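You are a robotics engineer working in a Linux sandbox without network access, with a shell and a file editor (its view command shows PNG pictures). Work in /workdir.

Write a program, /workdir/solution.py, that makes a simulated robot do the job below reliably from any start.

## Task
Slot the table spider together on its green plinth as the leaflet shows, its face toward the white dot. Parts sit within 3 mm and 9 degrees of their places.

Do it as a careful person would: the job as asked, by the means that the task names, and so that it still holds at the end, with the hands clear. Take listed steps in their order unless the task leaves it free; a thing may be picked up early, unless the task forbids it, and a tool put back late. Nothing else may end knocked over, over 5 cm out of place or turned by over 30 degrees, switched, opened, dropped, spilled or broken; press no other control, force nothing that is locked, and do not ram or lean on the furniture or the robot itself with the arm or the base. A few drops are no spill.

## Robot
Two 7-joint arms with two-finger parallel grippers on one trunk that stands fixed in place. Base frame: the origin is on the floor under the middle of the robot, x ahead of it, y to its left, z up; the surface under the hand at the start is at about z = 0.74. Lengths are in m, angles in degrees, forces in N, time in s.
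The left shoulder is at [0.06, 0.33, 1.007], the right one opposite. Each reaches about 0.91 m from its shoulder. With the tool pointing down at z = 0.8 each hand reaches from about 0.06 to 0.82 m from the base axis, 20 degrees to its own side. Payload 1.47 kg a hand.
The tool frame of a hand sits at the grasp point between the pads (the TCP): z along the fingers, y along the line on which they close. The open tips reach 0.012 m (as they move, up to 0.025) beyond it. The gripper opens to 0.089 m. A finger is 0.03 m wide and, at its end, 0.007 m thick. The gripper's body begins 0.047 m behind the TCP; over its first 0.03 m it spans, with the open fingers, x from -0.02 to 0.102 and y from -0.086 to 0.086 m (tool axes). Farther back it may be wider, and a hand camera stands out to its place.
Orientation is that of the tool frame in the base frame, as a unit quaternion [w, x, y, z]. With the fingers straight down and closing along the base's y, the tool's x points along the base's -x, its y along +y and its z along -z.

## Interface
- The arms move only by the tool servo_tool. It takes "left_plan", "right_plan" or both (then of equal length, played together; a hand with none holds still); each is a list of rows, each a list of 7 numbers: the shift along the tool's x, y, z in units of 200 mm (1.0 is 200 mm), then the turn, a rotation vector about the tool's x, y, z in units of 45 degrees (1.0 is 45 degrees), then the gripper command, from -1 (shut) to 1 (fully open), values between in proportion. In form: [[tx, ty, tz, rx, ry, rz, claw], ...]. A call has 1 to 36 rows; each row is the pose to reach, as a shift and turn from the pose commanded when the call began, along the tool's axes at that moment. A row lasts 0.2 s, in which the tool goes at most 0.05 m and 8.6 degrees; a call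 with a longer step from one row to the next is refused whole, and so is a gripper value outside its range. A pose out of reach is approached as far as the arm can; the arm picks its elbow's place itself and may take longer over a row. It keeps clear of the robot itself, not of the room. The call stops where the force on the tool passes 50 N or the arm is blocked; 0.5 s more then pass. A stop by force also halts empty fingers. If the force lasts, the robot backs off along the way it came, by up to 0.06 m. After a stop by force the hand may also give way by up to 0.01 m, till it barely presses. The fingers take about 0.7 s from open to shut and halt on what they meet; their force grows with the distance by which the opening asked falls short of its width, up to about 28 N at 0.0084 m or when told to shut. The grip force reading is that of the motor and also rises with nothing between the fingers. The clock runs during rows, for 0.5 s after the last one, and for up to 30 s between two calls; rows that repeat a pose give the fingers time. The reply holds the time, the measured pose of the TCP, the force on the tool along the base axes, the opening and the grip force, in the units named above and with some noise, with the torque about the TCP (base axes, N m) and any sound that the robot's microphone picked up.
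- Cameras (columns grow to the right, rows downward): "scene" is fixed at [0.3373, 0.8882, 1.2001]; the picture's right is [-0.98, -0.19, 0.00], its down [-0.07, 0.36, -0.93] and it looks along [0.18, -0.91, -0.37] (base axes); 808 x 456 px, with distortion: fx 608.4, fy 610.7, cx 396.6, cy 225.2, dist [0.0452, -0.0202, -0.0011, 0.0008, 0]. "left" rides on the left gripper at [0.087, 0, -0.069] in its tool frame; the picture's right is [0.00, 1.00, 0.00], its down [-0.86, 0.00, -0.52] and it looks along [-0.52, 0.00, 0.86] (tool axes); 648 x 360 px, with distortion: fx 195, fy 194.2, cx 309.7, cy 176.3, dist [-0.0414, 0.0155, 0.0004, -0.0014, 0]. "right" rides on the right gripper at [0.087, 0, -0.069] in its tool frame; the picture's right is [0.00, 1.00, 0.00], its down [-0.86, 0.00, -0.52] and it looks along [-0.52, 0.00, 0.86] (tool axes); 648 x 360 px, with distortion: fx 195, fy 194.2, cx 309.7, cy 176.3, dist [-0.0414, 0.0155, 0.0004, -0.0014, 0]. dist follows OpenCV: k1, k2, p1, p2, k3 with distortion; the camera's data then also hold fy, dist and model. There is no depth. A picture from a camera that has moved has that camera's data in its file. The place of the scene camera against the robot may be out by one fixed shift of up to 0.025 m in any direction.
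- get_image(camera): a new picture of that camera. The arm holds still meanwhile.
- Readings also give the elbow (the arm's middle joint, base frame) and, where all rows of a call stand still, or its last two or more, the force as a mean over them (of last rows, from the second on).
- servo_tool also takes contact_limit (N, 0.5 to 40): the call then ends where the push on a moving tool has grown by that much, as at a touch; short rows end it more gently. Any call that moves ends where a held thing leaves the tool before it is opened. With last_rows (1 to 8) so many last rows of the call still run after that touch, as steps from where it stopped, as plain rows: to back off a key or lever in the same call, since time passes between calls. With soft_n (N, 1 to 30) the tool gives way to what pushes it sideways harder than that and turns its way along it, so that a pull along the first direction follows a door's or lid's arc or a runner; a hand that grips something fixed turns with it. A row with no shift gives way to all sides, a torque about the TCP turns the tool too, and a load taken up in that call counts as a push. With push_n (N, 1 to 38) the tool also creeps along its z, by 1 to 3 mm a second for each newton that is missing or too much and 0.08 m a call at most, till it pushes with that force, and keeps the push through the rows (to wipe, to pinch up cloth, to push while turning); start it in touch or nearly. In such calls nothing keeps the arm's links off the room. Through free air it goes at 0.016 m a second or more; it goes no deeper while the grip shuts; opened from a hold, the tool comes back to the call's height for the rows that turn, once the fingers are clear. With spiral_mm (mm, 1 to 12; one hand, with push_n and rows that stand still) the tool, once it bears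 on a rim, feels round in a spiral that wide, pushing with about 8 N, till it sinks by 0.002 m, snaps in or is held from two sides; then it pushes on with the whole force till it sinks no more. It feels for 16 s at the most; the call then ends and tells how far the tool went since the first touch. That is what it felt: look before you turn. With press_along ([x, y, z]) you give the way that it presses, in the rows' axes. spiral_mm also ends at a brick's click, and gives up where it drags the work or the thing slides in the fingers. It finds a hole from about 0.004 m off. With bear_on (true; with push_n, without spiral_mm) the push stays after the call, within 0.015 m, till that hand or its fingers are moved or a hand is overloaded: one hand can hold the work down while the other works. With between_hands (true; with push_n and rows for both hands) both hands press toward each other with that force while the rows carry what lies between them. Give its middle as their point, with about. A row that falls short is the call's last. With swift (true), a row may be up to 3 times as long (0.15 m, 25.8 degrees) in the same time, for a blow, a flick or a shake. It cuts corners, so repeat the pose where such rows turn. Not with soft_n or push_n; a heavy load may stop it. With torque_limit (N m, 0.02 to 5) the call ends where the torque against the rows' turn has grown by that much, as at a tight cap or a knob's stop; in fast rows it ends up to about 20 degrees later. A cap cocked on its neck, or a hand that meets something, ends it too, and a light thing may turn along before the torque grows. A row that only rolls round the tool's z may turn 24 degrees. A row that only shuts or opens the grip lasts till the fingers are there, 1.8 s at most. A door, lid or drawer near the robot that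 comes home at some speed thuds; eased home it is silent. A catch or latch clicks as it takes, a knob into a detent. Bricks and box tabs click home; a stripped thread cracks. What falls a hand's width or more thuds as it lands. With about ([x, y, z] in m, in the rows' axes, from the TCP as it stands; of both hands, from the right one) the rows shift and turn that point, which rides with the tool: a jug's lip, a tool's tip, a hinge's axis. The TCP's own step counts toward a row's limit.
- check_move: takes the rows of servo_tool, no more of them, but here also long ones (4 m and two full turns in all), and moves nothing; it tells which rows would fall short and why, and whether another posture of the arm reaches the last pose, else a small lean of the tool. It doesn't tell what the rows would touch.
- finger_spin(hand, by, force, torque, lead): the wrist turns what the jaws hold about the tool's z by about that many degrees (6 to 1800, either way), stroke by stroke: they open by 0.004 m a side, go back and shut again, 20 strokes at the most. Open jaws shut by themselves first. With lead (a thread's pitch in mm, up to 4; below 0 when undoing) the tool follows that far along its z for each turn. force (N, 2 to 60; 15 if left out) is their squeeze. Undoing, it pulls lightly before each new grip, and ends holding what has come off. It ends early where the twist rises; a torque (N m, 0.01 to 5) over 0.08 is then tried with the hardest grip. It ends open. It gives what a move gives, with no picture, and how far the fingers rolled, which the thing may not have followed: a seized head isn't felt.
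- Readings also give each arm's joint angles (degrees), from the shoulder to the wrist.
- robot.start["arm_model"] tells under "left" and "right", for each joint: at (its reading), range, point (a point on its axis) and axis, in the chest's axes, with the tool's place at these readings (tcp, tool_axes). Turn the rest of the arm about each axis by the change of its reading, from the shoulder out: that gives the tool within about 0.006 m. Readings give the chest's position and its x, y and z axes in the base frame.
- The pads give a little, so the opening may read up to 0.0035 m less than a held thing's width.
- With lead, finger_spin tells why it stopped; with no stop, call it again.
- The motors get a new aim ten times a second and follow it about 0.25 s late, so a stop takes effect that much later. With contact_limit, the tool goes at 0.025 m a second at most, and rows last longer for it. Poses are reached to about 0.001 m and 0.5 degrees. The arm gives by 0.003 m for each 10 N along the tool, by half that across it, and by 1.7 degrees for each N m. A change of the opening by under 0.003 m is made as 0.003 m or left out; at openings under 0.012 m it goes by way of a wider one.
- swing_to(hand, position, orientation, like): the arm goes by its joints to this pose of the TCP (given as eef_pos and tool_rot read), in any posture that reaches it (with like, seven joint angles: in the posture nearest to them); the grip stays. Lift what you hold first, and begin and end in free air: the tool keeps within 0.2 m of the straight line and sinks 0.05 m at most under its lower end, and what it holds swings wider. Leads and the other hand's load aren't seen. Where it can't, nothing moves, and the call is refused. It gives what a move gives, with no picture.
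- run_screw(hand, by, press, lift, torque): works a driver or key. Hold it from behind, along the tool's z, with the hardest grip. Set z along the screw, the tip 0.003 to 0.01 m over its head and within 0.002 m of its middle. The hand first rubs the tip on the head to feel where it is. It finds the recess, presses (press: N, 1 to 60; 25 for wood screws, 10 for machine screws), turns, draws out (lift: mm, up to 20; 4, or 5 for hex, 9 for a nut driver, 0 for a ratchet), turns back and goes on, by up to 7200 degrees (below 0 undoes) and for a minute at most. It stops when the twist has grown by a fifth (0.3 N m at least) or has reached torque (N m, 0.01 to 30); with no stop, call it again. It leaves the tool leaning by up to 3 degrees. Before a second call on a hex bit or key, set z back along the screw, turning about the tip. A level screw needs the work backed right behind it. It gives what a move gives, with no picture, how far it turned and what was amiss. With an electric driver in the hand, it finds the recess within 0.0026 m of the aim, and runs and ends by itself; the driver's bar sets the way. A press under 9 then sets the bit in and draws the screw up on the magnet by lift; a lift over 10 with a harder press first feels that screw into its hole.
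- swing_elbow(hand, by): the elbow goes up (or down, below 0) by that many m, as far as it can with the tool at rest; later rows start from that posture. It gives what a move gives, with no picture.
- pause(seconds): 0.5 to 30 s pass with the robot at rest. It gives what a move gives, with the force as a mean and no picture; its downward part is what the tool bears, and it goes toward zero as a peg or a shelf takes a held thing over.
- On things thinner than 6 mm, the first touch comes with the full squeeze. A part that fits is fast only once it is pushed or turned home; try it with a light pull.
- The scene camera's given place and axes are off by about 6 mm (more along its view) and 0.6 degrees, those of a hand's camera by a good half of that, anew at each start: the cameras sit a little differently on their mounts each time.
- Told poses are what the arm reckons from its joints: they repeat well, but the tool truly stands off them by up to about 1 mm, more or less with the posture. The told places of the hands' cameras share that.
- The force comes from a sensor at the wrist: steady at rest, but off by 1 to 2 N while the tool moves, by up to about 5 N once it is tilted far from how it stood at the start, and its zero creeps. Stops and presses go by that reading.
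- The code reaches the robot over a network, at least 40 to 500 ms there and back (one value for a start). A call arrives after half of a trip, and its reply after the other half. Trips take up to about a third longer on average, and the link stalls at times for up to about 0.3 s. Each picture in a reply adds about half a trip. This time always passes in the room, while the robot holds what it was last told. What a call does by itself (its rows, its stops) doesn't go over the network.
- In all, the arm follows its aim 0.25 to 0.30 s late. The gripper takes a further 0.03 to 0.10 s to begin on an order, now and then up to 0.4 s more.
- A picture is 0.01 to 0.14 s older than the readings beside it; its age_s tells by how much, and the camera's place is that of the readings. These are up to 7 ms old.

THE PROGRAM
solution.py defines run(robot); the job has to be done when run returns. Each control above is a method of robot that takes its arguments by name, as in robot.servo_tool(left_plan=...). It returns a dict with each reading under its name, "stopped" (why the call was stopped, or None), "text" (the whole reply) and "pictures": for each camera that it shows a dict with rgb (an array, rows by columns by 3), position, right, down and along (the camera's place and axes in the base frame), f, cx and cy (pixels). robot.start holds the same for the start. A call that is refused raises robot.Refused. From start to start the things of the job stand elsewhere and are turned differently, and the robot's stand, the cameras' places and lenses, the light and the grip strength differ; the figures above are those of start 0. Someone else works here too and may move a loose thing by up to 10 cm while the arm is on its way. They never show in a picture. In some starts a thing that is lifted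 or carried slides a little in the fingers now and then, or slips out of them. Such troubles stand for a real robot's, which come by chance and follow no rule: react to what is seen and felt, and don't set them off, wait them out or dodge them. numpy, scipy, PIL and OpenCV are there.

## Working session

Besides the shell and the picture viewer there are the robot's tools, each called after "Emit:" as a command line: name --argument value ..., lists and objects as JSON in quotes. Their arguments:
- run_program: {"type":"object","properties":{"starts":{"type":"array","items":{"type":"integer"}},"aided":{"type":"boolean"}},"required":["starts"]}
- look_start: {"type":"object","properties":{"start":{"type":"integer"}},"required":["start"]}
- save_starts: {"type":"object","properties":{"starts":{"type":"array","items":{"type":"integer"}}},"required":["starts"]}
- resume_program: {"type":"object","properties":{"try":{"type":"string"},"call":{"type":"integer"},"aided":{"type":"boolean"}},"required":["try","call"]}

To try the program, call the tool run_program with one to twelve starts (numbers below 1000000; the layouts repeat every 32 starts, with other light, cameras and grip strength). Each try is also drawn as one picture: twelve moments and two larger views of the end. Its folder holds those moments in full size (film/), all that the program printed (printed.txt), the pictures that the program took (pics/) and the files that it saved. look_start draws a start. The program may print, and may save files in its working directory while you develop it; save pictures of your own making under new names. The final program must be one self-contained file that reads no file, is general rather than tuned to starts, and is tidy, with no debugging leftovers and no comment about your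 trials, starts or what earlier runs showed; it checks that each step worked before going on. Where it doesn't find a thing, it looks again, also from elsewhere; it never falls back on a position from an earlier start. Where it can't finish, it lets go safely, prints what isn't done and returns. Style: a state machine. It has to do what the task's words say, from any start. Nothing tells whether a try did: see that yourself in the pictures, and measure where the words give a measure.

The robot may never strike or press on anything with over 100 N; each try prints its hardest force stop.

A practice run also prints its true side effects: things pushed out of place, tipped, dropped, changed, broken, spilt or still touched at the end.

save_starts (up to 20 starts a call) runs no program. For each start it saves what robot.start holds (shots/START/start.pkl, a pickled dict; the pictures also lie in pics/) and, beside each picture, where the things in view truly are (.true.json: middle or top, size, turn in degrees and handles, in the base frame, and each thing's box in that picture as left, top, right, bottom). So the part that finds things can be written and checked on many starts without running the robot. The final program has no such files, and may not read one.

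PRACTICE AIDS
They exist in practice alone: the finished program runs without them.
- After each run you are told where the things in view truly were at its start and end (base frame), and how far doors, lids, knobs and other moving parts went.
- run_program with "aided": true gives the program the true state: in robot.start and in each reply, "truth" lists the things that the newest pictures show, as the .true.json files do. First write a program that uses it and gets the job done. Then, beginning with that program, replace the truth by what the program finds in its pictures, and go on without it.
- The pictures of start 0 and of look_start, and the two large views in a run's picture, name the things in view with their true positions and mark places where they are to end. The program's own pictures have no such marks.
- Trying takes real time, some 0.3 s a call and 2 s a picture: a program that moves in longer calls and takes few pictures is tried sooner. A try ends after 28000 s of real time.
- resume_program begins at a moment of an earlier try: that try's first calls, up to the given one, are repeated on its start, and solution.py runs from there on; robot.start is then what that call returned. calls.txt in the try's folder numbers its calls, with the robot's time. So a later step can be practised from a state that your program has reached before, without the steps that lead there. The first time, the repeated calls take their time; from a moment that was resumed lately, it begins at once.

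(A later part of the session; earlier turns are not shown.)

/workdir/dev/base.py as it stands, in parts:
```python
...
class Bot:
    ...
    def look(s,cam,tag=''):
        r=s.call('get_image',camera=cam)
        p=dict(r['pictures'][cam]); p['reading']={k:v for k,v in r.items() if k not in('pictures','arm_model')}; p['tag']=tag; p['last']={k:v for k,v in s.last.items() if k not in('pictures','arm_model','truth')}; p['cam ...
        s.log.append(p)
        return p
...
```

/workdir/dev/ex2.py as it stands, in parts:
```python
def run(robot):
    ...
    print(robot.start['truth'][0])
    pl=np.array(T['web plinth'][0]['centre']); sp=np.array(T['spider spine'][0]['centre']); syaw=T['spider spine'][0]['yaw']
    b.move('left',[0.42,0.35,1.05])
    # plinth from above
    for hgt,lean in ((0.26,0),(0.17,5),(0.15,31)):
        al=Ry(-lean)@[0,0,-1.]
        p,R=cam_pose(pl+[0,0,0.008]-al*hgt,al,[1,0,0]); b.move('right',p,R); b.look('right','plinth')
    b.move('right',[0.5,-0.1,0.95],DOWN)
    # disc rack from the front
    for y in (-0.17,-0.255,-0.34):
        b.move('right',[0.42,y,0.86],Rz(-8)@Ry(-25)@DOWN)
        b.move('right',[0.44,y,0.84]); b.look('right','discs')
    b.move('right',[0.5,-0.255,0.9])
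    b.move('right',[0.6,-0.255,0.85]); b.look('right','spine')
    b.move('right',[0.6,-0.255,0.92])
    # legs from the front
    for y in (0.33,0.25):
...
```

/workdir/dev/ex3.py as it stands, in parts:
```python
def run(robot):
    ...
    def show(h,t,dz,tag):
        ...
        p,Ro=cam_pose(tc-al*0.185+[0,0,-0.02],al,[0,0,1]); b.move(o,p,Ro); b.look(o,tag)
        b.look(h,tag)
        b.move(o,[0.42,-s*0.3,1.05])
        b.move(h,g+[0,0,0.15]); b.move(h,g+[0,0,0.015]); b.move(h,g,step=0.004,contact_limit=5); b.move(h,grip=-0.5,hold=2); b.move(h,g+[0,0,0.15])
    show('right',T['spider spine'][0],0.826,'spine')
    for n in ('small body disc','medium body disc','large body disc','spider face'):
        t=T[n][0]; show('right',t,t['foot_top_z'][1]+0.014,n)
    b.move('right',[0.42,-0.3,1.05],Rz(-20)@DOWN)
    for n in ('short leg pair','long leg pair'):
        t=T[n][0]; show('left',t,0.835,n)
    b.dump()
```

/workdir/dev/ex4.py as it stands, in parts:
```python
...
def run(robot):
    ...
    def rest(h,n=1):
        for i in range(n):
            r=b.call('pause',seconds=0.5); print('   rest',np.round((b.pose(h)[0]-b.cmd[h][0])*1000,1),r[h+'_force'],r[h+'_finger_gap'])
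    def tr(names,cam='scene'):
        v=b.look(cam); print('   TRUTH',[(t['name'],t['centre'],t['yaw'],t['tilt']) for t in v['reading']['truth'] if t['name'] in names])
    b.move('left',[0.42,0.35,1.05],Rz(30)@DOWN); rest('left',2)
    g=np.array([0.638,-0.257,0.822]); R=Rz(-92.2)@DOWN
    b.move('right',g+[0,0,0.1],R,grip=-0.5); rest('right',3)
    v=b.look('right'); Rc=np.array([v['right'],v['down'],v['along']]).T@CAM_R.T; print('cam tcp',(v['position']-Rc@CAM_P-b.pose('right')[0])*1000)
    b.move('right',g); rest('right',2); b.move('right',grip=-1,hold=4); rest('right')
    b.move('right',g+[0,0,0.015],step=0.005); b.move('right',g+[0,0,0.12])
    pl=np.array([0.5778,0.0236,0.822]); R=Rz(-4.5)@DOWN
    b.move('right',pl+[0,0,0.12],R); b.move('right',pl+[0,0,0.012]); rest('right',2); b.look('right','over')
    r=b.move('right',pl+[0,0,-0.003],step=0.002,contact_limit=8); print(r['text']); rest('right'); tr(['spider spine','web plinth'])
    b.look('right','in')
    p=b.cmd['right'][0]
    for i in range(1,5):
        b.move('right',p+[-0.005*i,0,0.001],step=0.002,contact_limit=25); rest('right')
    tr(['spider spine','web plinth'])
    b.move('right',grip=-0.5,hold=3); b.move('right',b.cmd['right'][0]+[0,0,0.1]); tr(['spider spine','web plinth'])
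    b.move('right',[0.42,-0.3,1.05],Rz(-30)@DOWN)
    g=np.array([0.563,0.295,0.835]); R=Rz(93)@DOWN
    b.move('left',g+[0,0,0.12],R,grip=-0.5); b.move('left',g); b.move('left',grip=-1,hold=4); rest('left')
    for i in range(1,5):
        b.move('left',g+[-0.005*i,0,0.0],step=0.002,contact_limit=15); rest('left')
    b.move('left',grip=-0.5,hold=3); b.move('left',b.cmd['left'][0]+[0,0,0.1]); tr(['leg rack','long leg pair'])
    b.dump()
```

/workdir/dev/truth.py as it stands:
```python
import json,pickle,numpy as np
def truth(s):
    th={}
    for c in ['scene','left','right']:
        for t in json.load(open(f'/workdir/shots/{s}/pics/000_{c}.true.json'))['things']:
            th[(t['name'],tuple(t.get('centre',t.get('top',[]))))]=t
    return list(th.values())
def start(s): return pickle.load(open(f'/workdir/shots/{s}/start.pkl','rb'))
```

```bash
mkdir -p /workdir/src; cd /workdir/src; cat > p1_geometry.py <<'E'
from dataclasses import dataclass

import cv2
import numpy as np
from scipy.spatial.transform import Rotation

# ---------------------------------------------------------------------------------------------
# Poses: 4 x 4 matrices, lengths in m, angles in degrees
# ---------------------------------------------------------------------------------------------
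MM = 0.001
UP = np.array([0.0, 0.0, 1.0])
inv = np.linalg.inv
norm = np.linalg.norm


def frame(position=(0, 0, 0), axes=np.eye(3)):
    pose = np.eye(4)
    pose[:3, :3], pose[:3, 3] = axes, position
    return pose


def shift(x=0.0, y=0.0, z=0.0):
    return frame((x, y, z))


def turn(axis, angle):
    return frame(axes=Rotation.from_euler(axis, angle, degrees=True).as_matrix())


def from_step(step):
    """The pose of a shift and a rotation vector."""
    return frame(step[:3], Rotation.from_rotvec(step[3:], degrees=True).as_matrix())


def to_step(pose):
    return np.r_[pose[:3, 3], Rotation.from_matrix(pose[:3, :3]).as_rotvec(degrees=True)]


def tidy(pose):
    """The nearest true rotation, with the same position."""
    return frame(pose[:3, 3], Rotation.from_matrix(pose[:3, :3]).as_matrix())


def apply(pose, points):
    return np.asarray(points) @ pose[:3, :3].T + pose[:3, 3]


def moved(pose, by):
    """The pose shifted along the base axes."""
    return frame(by) @ pose


def heading(vector):
    return float(np.degrees(np.arctan2(vector[1], vector[0])))


def wrap(angle):
    return (angle + 180.0) % 360.0 - 180.0


def unit(vectors):
    return vectors / np.maximum(norm(vectors, axis=-1, keepdims=True), 1e-12)


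def levelled(pose):
    return frame(pose[:3, 3]) @ turn("z", heading(pose[:3, 0]))


E
cat > p2_shapes.py <<'E'
# ---------------------------------------------------------------------------------------------
# The kit. A plate lies in its own x-z plane with its foot at z = 0; outlines are in mm.
# A board's frame is in the middle of its top. The plinth's x runs from the dot to the tail.
# ---------------------------------------------------------------------------------------------
THICK = 4.0 * MM
BOARD_THICK = 12.0 * MM
TABLE_Z = 0.74
TAB_DEPTH = 8.0 * MM
NOTCH_FLOOR = 52.0 * MM       # above the plinth
SPINE_TOP = 64.0 * MM
DARK, BRIGHT, EITHER, PALE_LINE, DARK_LINE = range(5)    # how an edge looks, from the inside out


def arc(x, z, rx, rz, start, end):
    angles = np.radians(np.linspace(start, end, int(abs(end - start) / 6) + 2))
    return list(zip(x + rx * np.cos(angles), z + rz * np.sin(angles)))


def mirrored(right_half):
    return right_half + [(-x, z) for x, z in reversed(right_half)]


def slot_side(foot, top):
    return [(2.2, top), (2.2, foot + 3), (3.7, foot)]


def disc_outline(rx, rz, height, slot):
    middle = height - rz
    start = -np.degrees(np.arcsin(min(middle / rz, np.cos(4.0 / rx))))
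    return [mirrored(slot_side(0, slot) + arc(0, middle, rx, rz, start, 89))]


def legs_outline(foot, ankle, knee, hip):
    """Each joint is given by the point of the inner and of the outer edge."""
    inner, outer = zip(hip, knee, ankle, foot)
    angle = [np.degrees(np.arctan2(z - 59, x)) for x, z in hip]
    return [mirrored(slot_side(41.4, 51) + arc(0, 59, 18, 18, -77, angle[0]) + list(inner[1:])
                     + list(outer[:0:-1]) + arc(0, 59, 18, 18, angle[1], 89))]


def spine_outline():
    side = [(50, 8), (50, 16), (30, 27), (30, 47), (100, 47), (102.5, 49.5), (102.5, 69.5), (100, 72)]
    for x in (90, 70, 50, 30, 10):
        side += [(x + 3.7, 72), (x + 2.2, 69), (x + 2.2, 60), (x - 2.2, 60), (x - 2.2, 69), (x - 3.7, 72)]
    tabs = [(-41, 8), (-41, 1), (-40, 0), (-24, 0), (-23, 1), (-23, 8),
            (10, 8), (10, 1), (11, 0), (40.6, 0), (41.6, 1), (41.6, 8)]
    return [tabs + mirrored(side), arc(0, 28, 9, 9, 360, 6)]


def along_lines(starts, ends, spacing):
    """Evenly spaced points on line segments, and the segments' directions."""
    lengths = norm(ends - starts, axis=1)
    edges = np.r_[0, np.cumsum(lengths)]
    at = np.arange(spacing / 2, edges[-1], spacing)
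    index = np.searchsorted(edges, at, side="right") - 1
    directions = unit(ends - starts)[index]
    return starts[index] + directions * (at - edges[index])[:, None], directions


def clip_to_box(origins, rays, low, high):
    """The stretch of each ray, between 0 and 1, that lies in a box."""
    rays = np.where(np.abs(rays) < 1e-9, 1e-9, rays)
    a, b = (low - origins) / rays, (high - origins) / rays
    return np.maximum(np.minimum(a, b).max(1), 0), np.minimum(np.maximum(a, b).min(1), 1)


class Plate:
    """A flat part with dark cut edges."""
    CELL = 0.25 * MM

    def __init__(self, name, loops, colour, slot_top=0.0, grip_height=0.0):
        self.name, self.colour = name, colour
        self.slot_top, self.grip_height = slot_top * MM, grip_height * MM
        self.loops = [np.array(loop, float) * MM for loop in loops]
        flat, ways = zip(*(along_lines(c, np.roll(c, -1, 0), 1.5 * MM) for c in self.loops))
        self.points = np.insert(np.vstack(flat), 1, 0, axis=1)
        self.ways = np.insert(np.vstack(ways), 1, 0, axis=1)
        self.normals = self.ways[:, ::-1] * (1, 0, -1)
        self.height = self.loops[0][:, 1].max()
        self.half_width = self.loops[0][:, 0].max()
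        self.low = np.array([-self.half_width, -THICK / 2, 0]) - 2 * MM
        self.high = np.array([self.half_width, THICK / 2, self.height]) + 2 * MM
        mask = np.zeros(np.ceil((self.high - self.low)[[2, 0]] / self.CELL).astype(int) + 1, np.uint8)
        cv2.fillPoly(mask, [np.round((c - self.low[[0, 2]]) / self.CELL).astype(np.int32) for c in self.loops], 1)
        self.depth = (cv2.distanceTransform(mask, cv2.DIST_L2, 3)
                      - cv2.distanceTransform(1 - mask, cv2.DIST_L2, 3)) * self.CELL
        rows, columns = np.nonzero(self.depth[::8, ::8] > 2 * MM)
        self.inside = np.c_[columns, 0 * rows, rows] * 8 * self.CELL + self.low * (1, 0, 1)

    def edges(self, eye, focal):
        """Points, directions, outward directions and looks of the edges that face the eye."""
        sight = eye - self.points
        facing = (sight * self.normals).sum(1) > 0
        across = np.array([0, 1.0 if eye[1] > 0 else -1.0, 0])
        half = across * THICK / 2
        sideways = np.broadcast_to(across, self.points.shape)
        width = THICK * focal * np.abs(unit(np.cross(sight, self.ways))[:, 1]) / norm(sight, axis=1)
        if abs(eye[1]) < 2 * THICK:
            sets = [(facing, half, sideways, DARK), (facing, -half, -sideways, DARK),
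                    (~facing, half, self.normals, DARK)][:2]
        elif self.colour in ("black", "purple"):
            sets = [(~facing, half, self.normals, DARK), (facing, -half, self.normals, DARK)]
        else:
            wide, slim = facing & (width > 2.5), facing & (width < 1.0)
            sets = [(~facing, half, self.normals, EITHER), (slim, 0 * half, self.normals, EITHER),
                    (facing & ~wide & ~slim, 0 * half, self.normals, DARK_LINE),
                    (wide, half, self.normals, BRIGHT), (wide, -half, self.normals, DARK)]
        parts = [(self.points[m] + at, self.ways[m], out[m], np.full(m.sum(), look)) for m, at, out, look in sets]
        return [np.concatenate(column) for column in zip(*parts)]

    def hides(self, points, eye, margin):
        """Which points the plate, grown by the margin, covers from the eye."""
        rays = eye - points
        slab = np.array([0, 2 * MM - margin, 0])
        start, end = clip_to_box(points, rays, self.low + slab, self.high - slab)
        hidden = np.zeros(len(points), bool)
        near = start < end
        at = start[near, None] + (end - start)[near, None] * np.linspace(0, 1, 40)
        cells = ((points[near, None] + at[..., None] * rays[near, None] - self.low) / self.CELL).astype(int)
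        hidden[near] = (self.depth[cells[..., 2], cells[..., 0]] > -margin).any(1)
        return hidden


class Board:
    """A rack or the plinth; slots lists each plate that it holds with that plate's place."""

    def __init__(self, name, size, colour, slots=(), lines=()):
        self.name, self.colour = name, colour
        self.half = np.array(size) * MM / 2
        self.slots = [(plate, shift(x * MM, y * MM, -TAB_DEPTH)) for plate, x, y in slots]
        self.corners = np.array([(1, 1, 0), (-1, 1, 0), (-1, -1, 0), (1, -1, 0)]) * np.r_[self.half, 0]
        points, ways = along_lines(self.corners, np.roll(self.corners, -1, 0), 4 * MM)
        straight = (np.abs(points[:, :2]) < self.half - 6 * MM).any(1)
        self.points, self.ways = points[straight], ways[straight]
        self.lines = along_lines(*np.transpose(lines, (1, 0, 2)) * MM, 4 * MM) if len(lines) else None

    def edges(self, eye, focal):
        normals = np.cross(self.ways, UP)
        sight = eye - self.points
        width = BOARD_THICK * focal * (sight * normals).sum(1) / (sight ** 2).sum(1)
        clear = (width > 2) | (width < 0.3)
        parts = [(self.points[clear], self.ways[clear], normals[clear], np.where(width > 2, BRIGHT, EITHER)[clear])]
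        if self.lines:
            points, ways = self.lines
            parts.append((points, ways, np.cross(ways, UP), np.full(len(points), PALE_LINE)))
        return [np.concatenate(column) for column in zip(*parts)]

    def hides(self, points, eye, margin):
        start, end = clip_to_box(points, eye - points, np.r_[-self.half, -BOARD_THICK], np.r_[self.half, 2 * margin])
        return start < end


def web_lines():
    def polar(radius, angle):
        return radius * np.cos(np.radians(angle)), radius * np.sin(np.radians(angle)), 0

    lines = []
    for angle in range(0, 360, 30):
        spans = ((55, 71), (77, 86)) if angle % 180 == 0 else ((16, 27), (33, 49), (55, 71), (77, 93))
        lines += [(polar(a, angle), polar(b, angle)) for a, b in spans]
    return lines


SPINE = Plate("spine", spine_outline(), "wood", grip_height=52)
SMALL = Plate("small disc", disc_outline(21, 21, 41, 13), "yellow", 13, 28)
MEDIUM = Plate("medium disc", disc_outline(30, 30, 59, 16.5), "orange", 16.5, 40)
LARGE = Plate("large disc", disc_outline(37, 37, 73, 18.5), "purple", 18.5, 53)
FACE = Plate("face", disc_outline(25, 27.5, 54, 10.5), "grey", 10.5, 34)
SHORT = Plate("short leg pair", legs_outline([(58, 0), (66, 0)], [(49.3, 47.5), (56.7, 50.5)],
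                                             [(31, 74.5), (32.5, 85)], [(17.6, 62.8), (13.2, 71.2)]), "black", 51, 65)
LONG = Plate("long leg pair", legs_outline([(92, 0), (100, 0)], [(78.3, 61.5), (85.7, 64.5)],
                                           [(49.5, 100), (50, 111)], [(17, 64.9), (12, 72.4)]), "black", 51, 65)
PLINTH = Board("plinth", (220, 220), "green", lines=web_lines())
DISC_RACK = Board("disc rack", (260, 290), "wood", [(SPINE, 0, 75), (LARGE, -5, -20), (FACE, 5, -100),
                                                    (MEDIUM, -80, -100), (MEDIUM, 90, -20),
                                                    (SMALL, -90, -20), (SMALL, 85, -100)])
LEG_RACK = Board("leg rack", (260, 290), "wood", [(SHORT, 40, -50), (SHORT, -40, -115), (LONG, 0, 20), (LONG, 0, 100)])
DOT = np.array([-97.0, 0, 2.0]) * MM

# The leaflet's steps after the spine: each part and its notch along the plinth's x.
LEAFLET = [(SMALL, 90), (MEDIUM, 70), (LARGE, 50), (MEDIUM, 30), (SMALL, 10),
           (SHORT, -10), (LONG, -30), (LONG, -50), (SHORT, -70), (FACE, -90)]


E
cat > p3_vision.py <<'E'
# ---------------------------------------------------------------------------------------------
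# Seeing: outlines are fitted to the edges in the hand cameras' pictures
# ---------------------------------------------------------------------------------------------
CAMERA_IN_TOOL = tidy(frame((0.0866, 0, -0.0696), np.array([(0, 1, 0), (-0.8557, 0, -0.5175), (-0.5175, 0, 0.8557)]).T))


def finger_reach(gap):
    """How far the tips stand beyond the TCP at this opening."""
    return np.sqrt(0.055 ** 2 - (gap / 2 - 0.0089) ** 2) - 0.030


def hand_boxes(gap):
    """Boxes (low corner, high corner) in the tool frame that enclose the fingers and the palm."""
    tip, pad = finger_reach(gap), gap / 2
    one = [((-0.017, pad, tip - 0.045), (0.017, pad + 0.009, tip + 0.001)),
           ((-0.011, pad, tip - 0.045), (0.011, pad + 0.015, tip - 0.006)),
           ((-0.018, pad, -0.060), (0.018, pad + 0.035, tip - 0.036)),
           ((-0.018, min(pad, 0.015), -0.060), (0.018, max(pad + 0.045, 0.07), tip - 0.052))]
    other = [((a[0], -b[1], a[2]), (b[0], -a[1], b[2])) for a, b in one]
    return np.array(one + other + [((-0.03, -0.06, -0.15), (0.03, 0.06, -0.055))])


@dataclass(eq=False)
class Thing:
    """A shape and its pose: in the base frame, or in the tool frame of the hand that holds it."""
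    shape: object
    pose: np.ndarray
    hand: str = None


class View:
    """One picture of a hand's camera; mount is that camera's offset from its told place."""

    def __init__(self, picture, hand, mount, tools, gaps):
        self.hand, self.mount, self.gaps = hand, mount, gaps
        self.image = cv2.GaussianBlur(picture["rgb"].astype(np.float32), (0, 0), 0.5)
        self.told = tidy(frame(picture["position"], np.array([picture[k] for k in ("right", "down", "along")]).T))
        self.tools = {**tools, hand: self.told @ inv(CAMERA_IN_TOOL)}
        self.slack = Thing(None, np.eye(4))
        self.focal = np.array([picture["f"], picture.get("fy", picture["f"])])
        self.centre = np.array([picture["cx"], picture["cy"]])
        self.lens = picture.get("dist", np.zeros(5))

    @property
    def camera(self):
        return self.told @ self.mount.pose @ self.slack.pose

    def place_of(self, thing):
        return self.tools[thing.hand] @ thing.pose if thing.hand else thing.pose

    def pixels(self, points):
        """Pixels of points given in the camera's frame."""
        x, y = np.clip(points[..., :2] / np.maximum(points[..., 2:], 1e-3), -2.5, 2.5).T
        k1, k2, p1, p2, k3 = self.lens
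        r2 = x * x + y * y
        gain = 1 + r2 * (k1 + r2 * (k2 + r2 * k3))
        bent = np.array([x * gain + 2 * p1 * x * y + p2 * (r2 + 2 * x * x),
                         y * gain + 2 * p2 * x * y + p1 * (r2 + 2 * y * y)])
        return bent.T * self.focal + self.centre

    def project(self, points):
        return self.pixels(apply(inv(self.camera), points))

    def sample(self, pixels):
        grid = pixels.astype(np.float32)
        return cv2.remap(self.image, grid[..., 0], grid[..., 1], cv2.INTER_LINEAR, borderMode=cv2.BORDER_REPLICATE)

    def colours(self, points):
        return self.sample(self.project(points)[:, None])[:, 0] if len(points) else np.zeros((0, 3))

    def sees(self, points, others=()):
        """Which points (base frame) are in the picture and clear of the hands and the other things."""
        pixels = self.project(points)
        seen = ((pixels > 5) & (pixels < np.array(self.image.shape[1::-1]) - 6)).all(1)
        seen &= apply(inv(self.camera), points)[:, 2] > 0.02
        eye = self.camera[:3, 3]
        for hand, tool in self.tools.items():
            local = apply(inv(tool), points)
            rays = apply(inv(tool), eye) - local
            for low, high in hand_boxes(self.gaps[hand]):
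                start, end = clip_to_box(local, rays, low, high)
                seen &= start >= end
        for other in others:
            back = inv(self.place_of(other))
            seen[seen] = ~other.shape.hides(apply(back, points[seen]), apply(back, eye), 1 * MM)
        return seen


@dataclass
class Match:
    """Outline points of a thing, and where their edges were found in a view."""
    view: View
    thing: Thing
    points: np.ndarray
    normals: np.ndarray
    found: np.ndarray
    weights: np.ndarray

    def misses(self):
        return ((self.view.project(apply(self.view.place_of(self.thing), self.points)) - self.found) * self.normals).sum(1)


def match_edges(view, thing, scene, reach):
    """Search across each visible outline point, within reach pixels, for an edge of the right look."""
    place = view.place_of(thing)
    eye = apply(inv(place), view.camera[:3, 3])
    points, ways, outward, looks = thing.shape.edges(eye, view.focal[0])
    keep = view.sees(apply(place, points), [other for other in scene if other is not thing])
    if isinstance(thing.shape, Plate):
        keep &= ~thing.shape.hides(points, eye, -0.4 * MM)
    pixels = view.project(apply(place, points))
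    along = view.project(apply(place, points + ways * MM)) - pixels
    keep &= norm(along, axis=1) > 0.15
    points, outward, looks, pixels, along = (a[keep] for a in (points, outward, looks, pixels, along))
    if not len(points):
        return Match(view, thing, points, pixels, pixels, np.zeros(0))
    density = np.minimum(norm(along, axis=1), 1.0)
    along = unit(along)
    normals = along[:, ::-1] * (1, -1)
    normals *= np.where(((view.project(apply(place, points + outward * MM)) - pixels) * normals).sum(1) < 0, -1, 1)[:, None]

    offsets = np.arange(-reach - 2.5, reach + 2.51, 0.5)
    grid = pixels[:, None] + offsets[None, :, None] * normals[:, None]
    profile = sum(view.sample(grid + side * along[:, None]) for side in (-0.8, 0, 0.8)) / 3
    grey = profile @ np.array([0.35, 0.5, 0.15], np.float32)
    rise = grey[:, 5:-3] - grey[:, 3:-5]
    bump = (grey[:, 4:-4] - (grey[:, :-8] + grey[:, 8:]) / 2) * 0.7
    change = norm(profile[:, 5:-3] - profile[:, 3:-5], axis=2) / np.sqrt(3)
    strength = np.choose(looks[:, None], [rise, -rise, change, bump, -bump])
    before, here, after = strength[:, :-2], strength[:, 1:-1], strength[:, 2:]
    contrast = here / (0.3 * grey[:, 5:-5] + 25)
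    offsets = offsets[5:-5]
    score = np.where((here >= before) & (here > after) & (contrast > 0.07),
                     np.sqrt(np.abs(contrast)) * np.exp(-0.7 * (offsets / reach) ** 2), 0)
    best = np.arange(len(points)), score.argmax(1)
    fine = 0.25 * (before - after)[best] / np.minimum((before - 2 * here + after)[best], -1e-6)
    found = pixels + (offsets[best[1]] + np.clip(fine, -0.25, 0.25))[:, None] * normals
    weights = np.where(score[best] > 0, np.clip(contrast[best] / 0.3, 0, 1) * density, 0)
    return Match(view, thing, points, normals, found, weights)


def spread(x=0.0, y=0.0, z=0.0, rx=0.0, ry=0.0, rz=0.0):
    """How far a pose may be off along and about its own axes, in mm and degrees."""
    return np.maximum([x * MM, y * MM, z * MM, rx, ry, rz], 1e-7)


def fit(views, things, free, scene=(), reaches=(6, 4, 3, 2, 1.5)):
    """Adjust the free poses (a dict of thing: spread) till the things' outlines lie on the edges.

    Returns for each thing the share of its visible outline that has an edge, and that outline's size.
    """
    column = {thing: slice(6 * i, 6 * i + 6) for i, thing in enumerate(free)}
    first = {thing: thing.pose for thing in free}
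    sigma = np.concatenate(list(free.values()))
    for reach in reaches:
        matches = [match_edges(view, thing, scene, reach) for view in views for thing in things]
        for _ in range(3):
            normal = np.eye(len(sigma))
            pull = np.concatenate([to_step(inv(first[thing]) @ thing.pose) for thing in free]) / sigma
            for match in matches:
                to_camera = inv(match.view.camera) @ match.view.place_of(match.thing)
                local = apply(to_camera, match.points)
                pixels = match.view.pixels(local)
                miss = ((pixels - match.found) * match.normals).sum(1)
                slope = np.array([((match.view.pixels(local + step) - pixels) * match.normals).sum(1)
                                  for step in np.eye(3) * 1e-5]).T / 1e-5
                own = slope @ to_camera[:3, :3]
                rows = np.zeros((len(miss), len(sigma)))
                if match.thing in column:
                    rows[:, column[match.thing]] = np.c_[own, np.radians(np.cross(match.points, own))]
                for offset in (match.view.mount, match.view.slack):
                    if offset in column and not (offset is match.view.slack and match.thing.hand == match.view.hand):
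                        rows[:, column[offset]] = -np.c_[slope, np.radians(np.cross(local, slope))]
                weights = match.weights / (1 + (miss / (0.3 * reach)) ** 2) / 0.7 ** 2
                rows *= sigma
                normal += rows.T @ (rows * weights[:, None])
                pull += rows.T @ (weights * miss)
            step = -np.linalg.solve(normal, pull) * sigma
            for thing in free:
                thing.pose = thing.pose @ from_step(step[column[thing]])
    result = {}
    for thing in things:
        good = np.concatenate([(m.weights > 0) & (np.abs(m.misses()) < 0.8) for m in matches if m.thing is thing])
        result[thing] = (good.mean() if len(good) else 0.0, len(good))
    return result


def has_colour(rgb, colour):
    """Which pixels could be of the colour, under any usual light."""
    r, g, b = np.moveaxis(rgb + 4.0, -1, 0)
    return {"green": (g > 1.13 * r) & (g > 1.25 * b),
            "wood": (r > 1.4 * b) & (r > 1.03 * g) & (g > 0.55 * r) & (g > 1.1 * b),
            "yellow": (r > 1.8 * b) & (g > 0.6 * r) & (g > 1.8 * b),
            "orange": (r > 1.7 * g) & (r > 2 * b),
            "purple": (b > 1.2 * g) & (r > 1.05 * g),
            "grey": (r < 1.5 * b) & (g < 1.3 * b) & (b < 1.2 * g) & (g > 25),
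            "black": np.maximum(r, g) < 75}[colour]


def find_boards(views, board, count=1, others=()):
    """Rough poses and scores of the likeliest boards of this size and colour, from a plan view."""
    cell, top = 4 * MM, TABLE_Z + BOARD_THICK
    xs, ys = np.arange(0.2, 1.1, cell), np.arange(-0.8, 0.8, cell)
    ground = np.stack([*np.meshgrid(xs, ys, indexing="ij"), np.full((len(xs), len(ys)), top)], -1)
    votes, voters = np.zeros(ground.shape[:2], np.float32), np.zeros(ground.shape[:2], np.float32)
    for view in views:
        seen = view.sees(ground.reshape(-1, 3), others).reshape(votes.shape)
        coloured = has_colour(view.sample(view.project(ground.reshape(-1, 3)).reshape(*votes.shape, 2)), board.colour)
        weight = seen / norm(ground - view.camera[:3, 3], axis=2) ** 4
        votes += weight * np.where(coloured, 1, -1)
        voters += weight
    votes /= np.maximum(voters, 1e-6)
    span = np.arange(-55, 56) * cell
    around = np.stack([*np.meshgrid(span, span, indexing="ij"), np.zeros((111, 111))], -1)
    angles = np.arange(0, 90 if board.half[0] == board.half[1] else 180, 2.0)
    scores = []
    for angle in angles:
        beyond = (np.abs(apply(turn("z", -angle), around)[..., :2]) - board.half).max(2)
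        inside, border, outside = beyond < 0, (beyond < 0) & (beyond > -0.012), (beyond >= 0) & (beyond < 0.012)
        kernel = 0.4 * inside / inside.sum() + 0.3 * border / border.sum() - 0.3 * outside / outside.sum()
        scores.append(cv2.filter2D(votes, -1, kernel.astype(np.float32), borderType=cv2.BORDER_CONSTANT))
    scores, found = np.array(scores), []
    for _ in range(count):
        k, i, j = np.unravel_index(scores.argmax(), scores.shape)
        found.append((frame(ground[i, j]) @ turn("z", angles[k]), float(scores[k, i, j])))
        scores[:, norm(ground - ground[i, j], axis=2) < 0.2] = -1
    return found


def dot_brightness(views, pose, others=()):
    """How white the place of the dot is, were the plinth to lie like this."""
    spot = apply(pose, DOT + np.array([(x, y, 0) for x in (-4, 0, 4) for y in (-4, 4)]) * MM)
    colours = np.vstack([view.colours(spot[view.sees(spot, others)]) for view in views])
    return float(np.median(colours.min(1) / (colours.max(1) + 5))) if len(colours) else 0.0


def colour_share(views, thing, others=()):
    """The share of the plate's visible face that has the plate's colour, and how many points show."""
    votes = []
    for view in views:
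        points = apply(view.place_of(thing), thing.shape.inside)
        seen = view.sees(points, [other for other in others if other is not thing])
        votes.extend(has_colour(view.colours(points[seen]), thing.shape.colour))
    return (float(np.mean(votes)) if votes else 0.0), len(votes)


E
cat > /workdir/dev/lib.py <<'E'
import glob,pickle
for _f in sorted(glob.glob('/workdir/src/p[1-3]*.py')): exec(compile(open(_f).read(),_f,'exec'))
np.set_printoptions(precision=4,suppress=True,linewidth=170)
def reading_tools(r):
    return ({h:frame(r[h+'_eef_pos'],Rotation.from_quat(np.roll(r[h+'_tool_rot'],-1)).as_matrix()) for h in ('left','right')},{h:r[h+'_finger_gap'] for h in ('left','right')})
def draw(view,things,scene=(),scale=3,reach=2,crop=None):
    im=cv2.resize(view.image[:,:,::-1].clip(0,255).astype(np.uint8),None,fx=scale,fy=scale,interpolation=cv2.INTER_CUBIC)
    for t in things:
        m=match_edges(view,t,scene,reach)
        if not len(m.points): continue
        px=view.project(apply(view.place_of(t),m.points)); ms=m.misses()
        for p,w,e in zip(px,m.weights,ms):
            c=(0,0,255) if w==0 else (0,255,255) if abs(e)>0.8 else (255,255,0)
            cv2.circle(im,tuple(np.round(((p+0.5)*scale-0.5)*4).astype(int)),3,c,-1,cv2.LINE_AA,2)
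    im=im[::-1,::-1]
    if crop: im=im[int(crop[1]*scale):int(crop[3]*scale),int(crop[0]*scale):int(crop[2]*scale)]
    return np.ascontiguousarray(im)
def tile(ims,cols,out):
    h=max(i.shape[0] for i in ims); w=max(i.shape[1] for i in ims); rows=-(-len(ims)//cols)
    M=np.zeros((rows*h,cols*w,3),np.uint8)
    for k,i in enumerate(ims): M[k//cols*h:k//cols*h+i.shape[0],k%cols*w:k%cols*w+i.shape[1]]=i
    cv2.imwrite(out,M)
def ps(T): 
    e=Rotation.from_matrix(T[:3,:3]).as_euler('xyz',degrees=True); return f"[{T[0,3]*1000:.2f} {T[1,3]*1000:.2f} {T[2,3]*1000:.2f} | {e[0]:.2f} {e[1]:.2f} {e[2]:.2f}]"
E
cd /workdir/dev; cat > t1.py <<'E'
from lib import *
from truth import *
import time
for s in range(32):
    d=start(s); th=truth(s); t0=time.time()
    M={h:Thing(None,np.eye(4)) for h in ('left','right')}
    V=[View(d['pictures'][h],h,M[h],*reading_tools(d)) for h in M]
    (P,sc),=find_boards(V,PLINTH)
    db=[dot_brightness(V,P@turn('z',90*k)) for k in range(4)]; P=P@turn('z',90*np.argmax(db))
    t=[t for t in th if t['name']=='web plinth'][0]
    o=f"{s} plinth {sc:.2f} {np.round((P[:2,3]-t['centre'][:2])*1000)} {wrap(heading(P[:3,0])-t['yaw']-90):.0f} {np.round(sorted(db)[-2:],2)}"
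    for R,sc in find_boards(V,DISC_RACK,3):
        best=[]
        for b in (DISC_RACK,LEG_RACK):
            for k in (0,180):
                Q=R@turn('z',k); T=[Thing(p,Q@x) for p,x in b.slots]
                best.append((np.mean([colour_share(V,t,T)[0] for t in T]),b.name,Q))
        best.sort(key=lambda x:-x[0]); Q=best[0][2]
        o+=f" | {sc:.2f} {best[0][1][:3]} {best[0][0]:.2f}/{best[1][0]:.2f} {np.round(Q[:2,3],3)} {heading(Q[:3,0]):.0f}" if sc>0.3 else ''
    print(o,f'{time.time()-t0:.1f}s')
E
python3 t1.py
```

```text
0 plinth 0.83 [-5.  3.] 1 [0.63 0.9 ] | 0.80 leg 0.63/0.18 [0.58 0.3 ] -92 | 0.72 dis 0.71/0.15 [ 0.588 -0.264] -90 1.7s
1 plinth 0.84 [-2.  4.] 0 [0.58 0.95] | 0.88 leg 0.49/0.17 [0.588 0.296] -88 | 0.59 dis 0.81/0.18 [ 0.584 -0.26 ] -94 | 0.33 dis 0.22/0.21 [0.816 0.652] 0 1.7s
2 plinth 0.86 [-5.  1.] -1 [0.58 0.95] | 0.78 leg 0.60/0.19 [0.544 0.292] -86 | 0.73 dis 0.76/0.13 [ 0.56  -0.256] -90 | 0.31 dis 0.28/0.25 [0.848 0.736] -90 1.7s
3 plinth 0.76 [0. 5.] 0 [0.57 0.77] | 0.71 leg 0.42/0.18 [0.64  0.232] -88 | 0.61 dis 0.69/0.14 [ 0.628 -0.324] -90 | 0.47 dis 0.22/0.15 [0.78  0.544] 180 1.7s
4 plinth 0.79 [-10.  -2.] -1 [0.61 0.91] | 0.70 leg 0.63/0.29 [0.62 0.34] -86 | 0.68 dis 0.73/0.14 [ 0.648 -0.228] -88 1.7s
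5 plinth 0.69 [-8. -3.] -1 [0.58 0.87] | 0.76 leg 0.74/0.20 [0.652 0.192] -90 | 0.58 dis 0.61/0.14 [ 0.708 -0.376] -94 | 0.37 leg 0.25/0.14 [0.82  0.516] 54 1.8s
6 plinth 0.82 [-14.  -2.] -2 [0.53 0.68] | 0.81 leg 0.64/0.19 [0.684 0.176] -92 | 0.65 dis 0.54/0.16 [ 0.66  -0.364] -94 | 0.48 dis 0.25/0.25 [0.836 0.588] -40 1.8s
7 plinth 0.76 [-9. -2.] 1 [0.73 0.87] | 0.59 dis 0.77/0.18 [ 0.62  -0.212] -90 | 0.56 leg 0.63/0.14 [0.632 0.336] -90 1.5s
8 plinth 0.86 [-9. -5.] -1 [0.57 0.69] | 0.78 leg 0.46/0.19 [0.672 0.12 ] -90 | 0.65 dis 0.73/0.14 [ 0.684 -0.428] -88 | 0.44 dis 0.29/0.21 [0.784 0.712] 92 1.6s
9 plinth 0.79 [-2.  0.] 0 [0.64 0.94] | 0.72 leg 0.58/0.16 [0.68  0.204] -92 | 0.62 dis 0.58/0.19 [ 0.66  -0.368] -90 | 0.31 leg 0.43/0.35 [0.696 0.404] -108 1.6s
10 plinth 0.82 [4. 3.] 0 [0.61 0.82] | 0.72 leg 0.43/0.18 [0.688 0.344] -94 | 0.61 dis 0.73/0.15 [ 0.688 -0.216] -90 1.6s
11 plinth 0.75 [-6.  2.] 1 [0.57 0.9 ] | 0.85 leg 0.77/0.18 [0.648 0.188] -90 | 0.69 dis 0.68/0.12 [ 0.688 -0.372] -90 | 0.35 dis 0.29/0.14 [0.992 0.62 ] -68 1.7s
12 plinth 0.89 [-5. -2.] -1 [0.57 0.95] | 0.77 leg 0.57/0.19 [0.628 0.28 ] -92 | 0.67 dis 0.73/0.15 [ 0.628 -0.268] -90 | 0.42 dis 0.25/0.24 [0.864 0.668] 90 1.6s
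13 plinth 0.87 [-9. -6.] 0 [0.57 0.84] | 0.88 leg 0.79/0.18 [0.632 0.124] -90 | 0.78 dis 0.65/0.14 [ 0.624 -0.42 ] -84 1.6s
14 plinth 0.86 [-5.  1.] 0 [0.59 0.89] | 0.86 dis 0.70/0.14 [ 0.632 -0.264] -90 | 0.77 leg 0.61/0.17 [0.64  0.288] -90 | 0.37 dis 0.26/0.14 [0.924 0.664] -86 1.6s
15 plinth 0.68 [ -6. -33.] -2 [0.59 0.72] | 0.55 leg 0.56/0.14 [0.672 0.272] -88 | 0.52 dis 0.60/0.12 [ 0.7   -0.288] -90 1.5s
16 plinth 0.76 [-7. -4.] 0 [0.71 0.87] | 0.84 leg 0.59/0.21 [0.632 0.228] -90 | 0.63 dis 0.71/0.16 [ 0.66  -0.312] -86 1.5s
17 plinth 0.85 [-5. -1.] 1 [0.56 0.93] | 0.79 leg 0.63/0.18 [0.584 0.288] -90 | 0.74 dis 0.73/0.15 [ 0.596 -0.28 ] -92 | 0.37 dis 0.26/0.16 [0.884 0.668] -90 1.6s
18 plinth 0.69 [-2. -1.] 1 [0.58 0.89] | 0.84 leg 0.56/0.17 [0.624 0.272] -94 | 0.73 dis 0.78/0.17 [ 0.628 -0.268] -90 1.6s
19 plinth 0.85 [-7. -1.] 1 [0.57 0.96] | 0.82 leg 0.57/0.19 [0.552 0.32 ] -90 | 0.81 dis 0.82/0.17 [ 0.58  -0.224] -92 1.6s
20 plinth 0.79 [-7.  3.] 0 [0.59 0.77] | 0.83 leg 0.54/0.20 [0.604 0.248] -86 | 0.72 dis 0.74/0.16 [ 0.62  -0.328] -90 | 0.31 dis 0.14/0.07 [ 1.044 -0.636] 0 1.7s
21 plinth 0.82 [-4. -2.] 0 [0.76 0.91] | 0.85 leg 0.84/0.25 [0.624 0.136] -86 | 0.71 dis 0.77/0.14 [ 0.644 -0.416] -88 1.6s
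22 plinth 0.82 [-7. -2.] 0 [0.58 0.92] | 0.83 dis 0.70/0.14 [ 0.632 -0.352] -90 | 0.71 leg 0.47/0.20 [0.644 0.176] -92 1.7s
23 plinth 0.86 [-5.  2.] 0 [0.58 0.89] | 0.82 leg 0.81/0.19 [0.676 0.188] -92 | 0.66 dis 0.69/0.15 [ 0.688 -0.356] -90 | 0.31 dis 0.29/0.13 [1.    0.656] 178 1.8s
24 plinth 0.85 [-2.  0.] 0 [0.59 0.94] | 0.83 leg 0.77/0.17 [0.54  0.332] -88 | 0.75 dis 0.84/0.14 [ 0.552 -0.212] -90 1.7s
25 plinth 0.78 [-7.  1.] 3 [0.59 0.79] | 0.81 leg 0.61/0.17 [0.632 0.292] -92 | 0.65 dis 0.71/0.16 [ 0.66  -0.264] -90 1.8s
26 plinth 0.85 [-8. -1.] 1 [0.55 0.9 ] | 0.73 leg 0.52/0.19 [0.584 0.196] -90 | 0.67 dis 0.73/0.15 [ 0.616 -0.372] -88 | 0.51 dis 0.26/0.12 [0.764 0.572] -122 1.8s
27 plinth 0.84 [-4. -2.] 1 [0.63 0.94] | 0.85 leg 0.74/0.19 [0.624 0.284] -90 | 0.68 dis 0.76/0.12 [ 0.648 -0.272] -92 | 0.38 dis 0.21/0.08 [ 1.056 -0.568] -178 1.7s
28 plinth 0.79 [-4. -1.] -2 [0.57 0.87] | 0.84 leg 0.62/0.20 [0.648 0.168] -92 | 0.67 dis 0.75/0.16 [ 0.644 -0.368] -84 | 0.33 dis 0.29/0.14 [1.068 0.648] -90 1.8s
29 plinth 0.88 [2. 3.] -1 [0.6  0.94] | 0.80 leg 0.78/0.18 [0.584 0.292] -92 | 0.78 dis 0.72/0.13 [ 0.588 -0.276] -88 | 0.31 dis 0.13/0.06 [ 1.016 -0.604] 0 1.9s
30 plinth 0.86 [-2. -2.] 0 [0.61 0.94] | 0.80 leg 0.66/0.20 [0.62  0.132] -90 | 0.72 dis 0.71/0.14 [ 0.624 -0.42 ] -90 | 0.42 dis 0.27/0.23 [0.82 0.5 ] -68 1.8s
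31 plinth 0.95 [-5.  4.] 0 [0.57 0.92] | 0.90 leg 0.87/0.19 [0.568 0.22 ] -90 | 0.74 dis 0.76/0.16 [ 0.604 -0.304] -92 1.7s
```

```bash
cd /workdir/dev; cat > t2.py <<'E'
from lib import *
import time
A=pickle.load(open('/workdir/runs/007_start2/views.pkl','rb')); B=pickle.load(open('/workdir/runs/006_start2/views.pkl','rb'))
M={h:Thing(None,np.eye(4)) for h in ('left','right')}
def mk(v,gap=0.0887): return View(v,v['cam'],M[v['cam']],{}, {v['cam']:gap})
for h in M:
    V=[mk(v) for v in A if v['tag']=='cal' and v['cam']==h]
    P=Thing(PLINTH,shift(0.575,0.02,0.752)@turn('z',-5))
    t0=time.time()
    print(fit(V,[P],{P:spread(10,10,3,0,0,3),M[h]:spread(4,4,6,.5,.5,.5)},reaches=(12,8,5,3,2,1.5)).values(),time.time()-t0)
    print(h,ps(P.pose),ps(M[h].pose))
    for v in V:
        Q=Thing(PLINTH,P.pose); r=fit([v],[Q],{Q:spread(3,3,3,.5,.5,1)},reaches=(3,2,1.5)); 
        Q2=Thing(PLINTH,P.pose); fit([v],[Q2],{Q2:spread(3,3,0,0,0,1)},reaches=(3,2,1.5)); print('   ',ps(inv(P.pose)@Q.pose),ps(inv(P.pose)@Q2.pose),r[Q])
ims=[draw(V[3],[P],scale=2,crop=(90,80,560,360))]
for board,h,idx,pose in ((DISC_RACK,'right',[1,3,4,5,6],shift(0.563,-0.255,0.752)@turn('z',-92)),(LEG_RACK,'left',[7,8,9],shift(0.543,0.294,0.752)@turn('z',-87))):
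    V=[mk(B[i]) for i in idx]
    R=Thing(board,pose); T=[Thing(p,R.pose@x) for p,x in board.slots]
    print(fit(V,[R],{R:spread(10,10,3,0,0,3)},T).values(),ps(R.pose))
    T=[Thing(p,R.pose@x) for p,x in board.slots]
    r=fit(V,T,{t:spread(2,2,1,2,2,2) for t in T},T+[R],reaches=(4,3,2,1.5))
    for t,(p,x) in zip(T,board.slots): print('  ',t.shape.name,ps(inv(R.pose@x)@t.pose),np.round(r[t],2))
    ims+=[draw(V[k],T+[R],T+[R],scale=2,crop=(90,80,560,360)) for k in ((2,4) if h=='right' else (0,))]
tile(ims,2,'a.png')
E
python3 t2.py
```

```text
dict_values([(np.float64(0.9868758002560819), 3124)]) 0.1673750877380371
left [576.94 22.61 752.39 | 0.00 -0.00 -4.76] [2.83 0.19 -2.99 | -0.08 -0.13 0.07]
    [-0.12 -0.09 -0.03 | 0.09 -0.17 0.03] [-0.09 -0.04 -0.00 | 0.00 -0.00 0.02] (np.float64(0.9972602739726028), 365)
    [-0.03 0.06 0.04 | 0.09 -0.21 0.00] [0.01 0.11 0.00 | 0.00 -0.00 -0.02] (np.float64(1.0), 325)
    [-0.07 -0.30 0.21 | 0.12 -0.16 0.02] [0.00 -0.26 0.00 | 0.00 -0.00 0.03] (np.float64(0.9972602739726028), 365)
    [-0.17 0.22 -0.04 | 0.18 -0.13 0.03] [-0.09 0.26 -0.00 | 0.00 -0.00 0.04] (np.float64(0.9970149253731343), 335)
    [0.60 0.02 0.31 | 0.02 -0.02 0.02] [0.55 0.04 0.00 | 0.00 0.00 0.02] (np.float64(0.9972602739726028), 365)
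    [0.06 -0.09 0.22 | -0.01 0.02 0.04] [0.04 -0.10 0.00 | 0.00 -0.00 0.03] (np.float64(0.9970414201183432), 338)
    [-0.11 -0.07 0.06 | -0.07 -0.26 0.01] [0.02 -0.10 0.00 | -0.00 -0.00 -0.01] (np.float64(1.0), 365)
    [-0.36 -0.04 -0.09 | -0.07 -0.25 0.02] [-0.19 -0.04 -0.00 | -0.00 -0.00 0.01] (np.float64(0.9941002949852508), 339)
    [0.09 -0.14 -0.12 | 0.11 -0.11 -0.02] [-0.00 -0.06 -0.00 | 0.00 -0.00 -0.05] (np.float64(1.0), 326)
dict_values([(np.float64(0.9878048780487805), 3034)]) 0.16009235382080078
right [577.95 23.92 751.08 | 0.00 -0.00 -4.20] [-2.05 2.12 10.39 | -0.22 0.42 -0.21]
    [0.18 0.00 0.46 | 0.05 -0.24 0.00] [0.26 0.02 0.00 | 0.00 -0.00 0.00] (np.float64(1.0), 365)
    [-0.17 -0.05 -0.16 | 0.16 -0.18 0.06] [-0.21 0.05 -0.00 | 0.00 -0.00 0.03] (np.float64(0.9901960784313726), 306)
    [-0.46 -0.04 0.13 | -0.03 -0.39 0.02] [-0.26 -0.06 0.00 | -0.00 -0.00 -0.01] (np.float64(1.0), 365)
    [-0.20 -0.05 -0.30 | 0.00 -0.38 0.01] [-0.03 0.10 -0.00 | 0.00 -0.00 -0.08] (np.float64(0.9935064935064936), 308)
    [0.08 0.21 0.10 | -0.06 -0.15 0.03] [0.09 0.18 0.00 | -0.00 -0.00 0.02] (np.float64(0.9945054945054945), 364)
    [-0.05 -0.09 -0.06 | -0.06 -0.15 0.04] [0.01 -0.14 -0.00 | -0.00 -0.00 0.03] (np.float64(1.0), 324)
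    [0.07 -0.29 0.29 | 0.03 -0.20 -0.03] [0.15 -0.25 0.00 | 0.00 -0.00 -0.01] (np.float64(0.9972527472527473), 364)
    [-0.30 0.10 0.10 | 0.05 -0.22 0.03] [-0.15 0.16 0.00 | 0.00 -0.00 0.06] (np.float64(0.9969325153374233), 326)
    [-0.24 -0.03 0.21 | -0.03 -0.07 -0.05] [-0.03 -0.06 0.00 | -0.00 -0.00 -0.03] (np.float64(0.9967637540453075), 309)
dict_values([(np.float64(0.761049723756906), 724)]) [565.02 -253.02 752.34 | -0.00 -0.00 -91.48]
   spine [1.09 0.06 -1.20 | 0.34 -0.29 -0.43] [   0.83 1865.  ]
   large disc [-0.14 0.20 -1.38 | 0.35 0.65 -0.47] [  0.8 534. ]
   face [0.27 -0.12 -1.04 | -0.49 -0.79 0.05] [  0.87 345.  ]
   medium disc [-0.02 -0.25 -1.32 | -0.38 -0.58 -0.17] [  0.82 449.  ]
   medium disc [0.39 -0.04 -0.95 | 0.10 0.26 0.37] [  0.8 404. ]
   small disc [-0.11 0.72 -1.84 | 0.75 0.38 0.27] [  0.82 302.  ]
   small disc [0.52 0.77 -1.41 | 0.42 -0.35 -0.00] [  0.91 282.  ]
dict_values([(np.float64(0.9771528998242531), 569)]) [542.55 293.89 753.67 | 0.00 0.00 -86.91]
   short leg pair [0.42 0.83 -1.59 | 0.75 -0.22 -0.42] [  0.86 930.  ]
   short leg pair [0.54 0.11 -1.47 | -0.07 0.12 0.21] [  0.87 831.  ]
   long leg pair [0.24 -1.27 -0.55 | 0.24 0.20 0.23] [   0.85 1258.  ]
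   long leg pair [0.27 -2.36 -0.26 | 0.12 0.15 -0.29] [   0.94 1086.  ]
```

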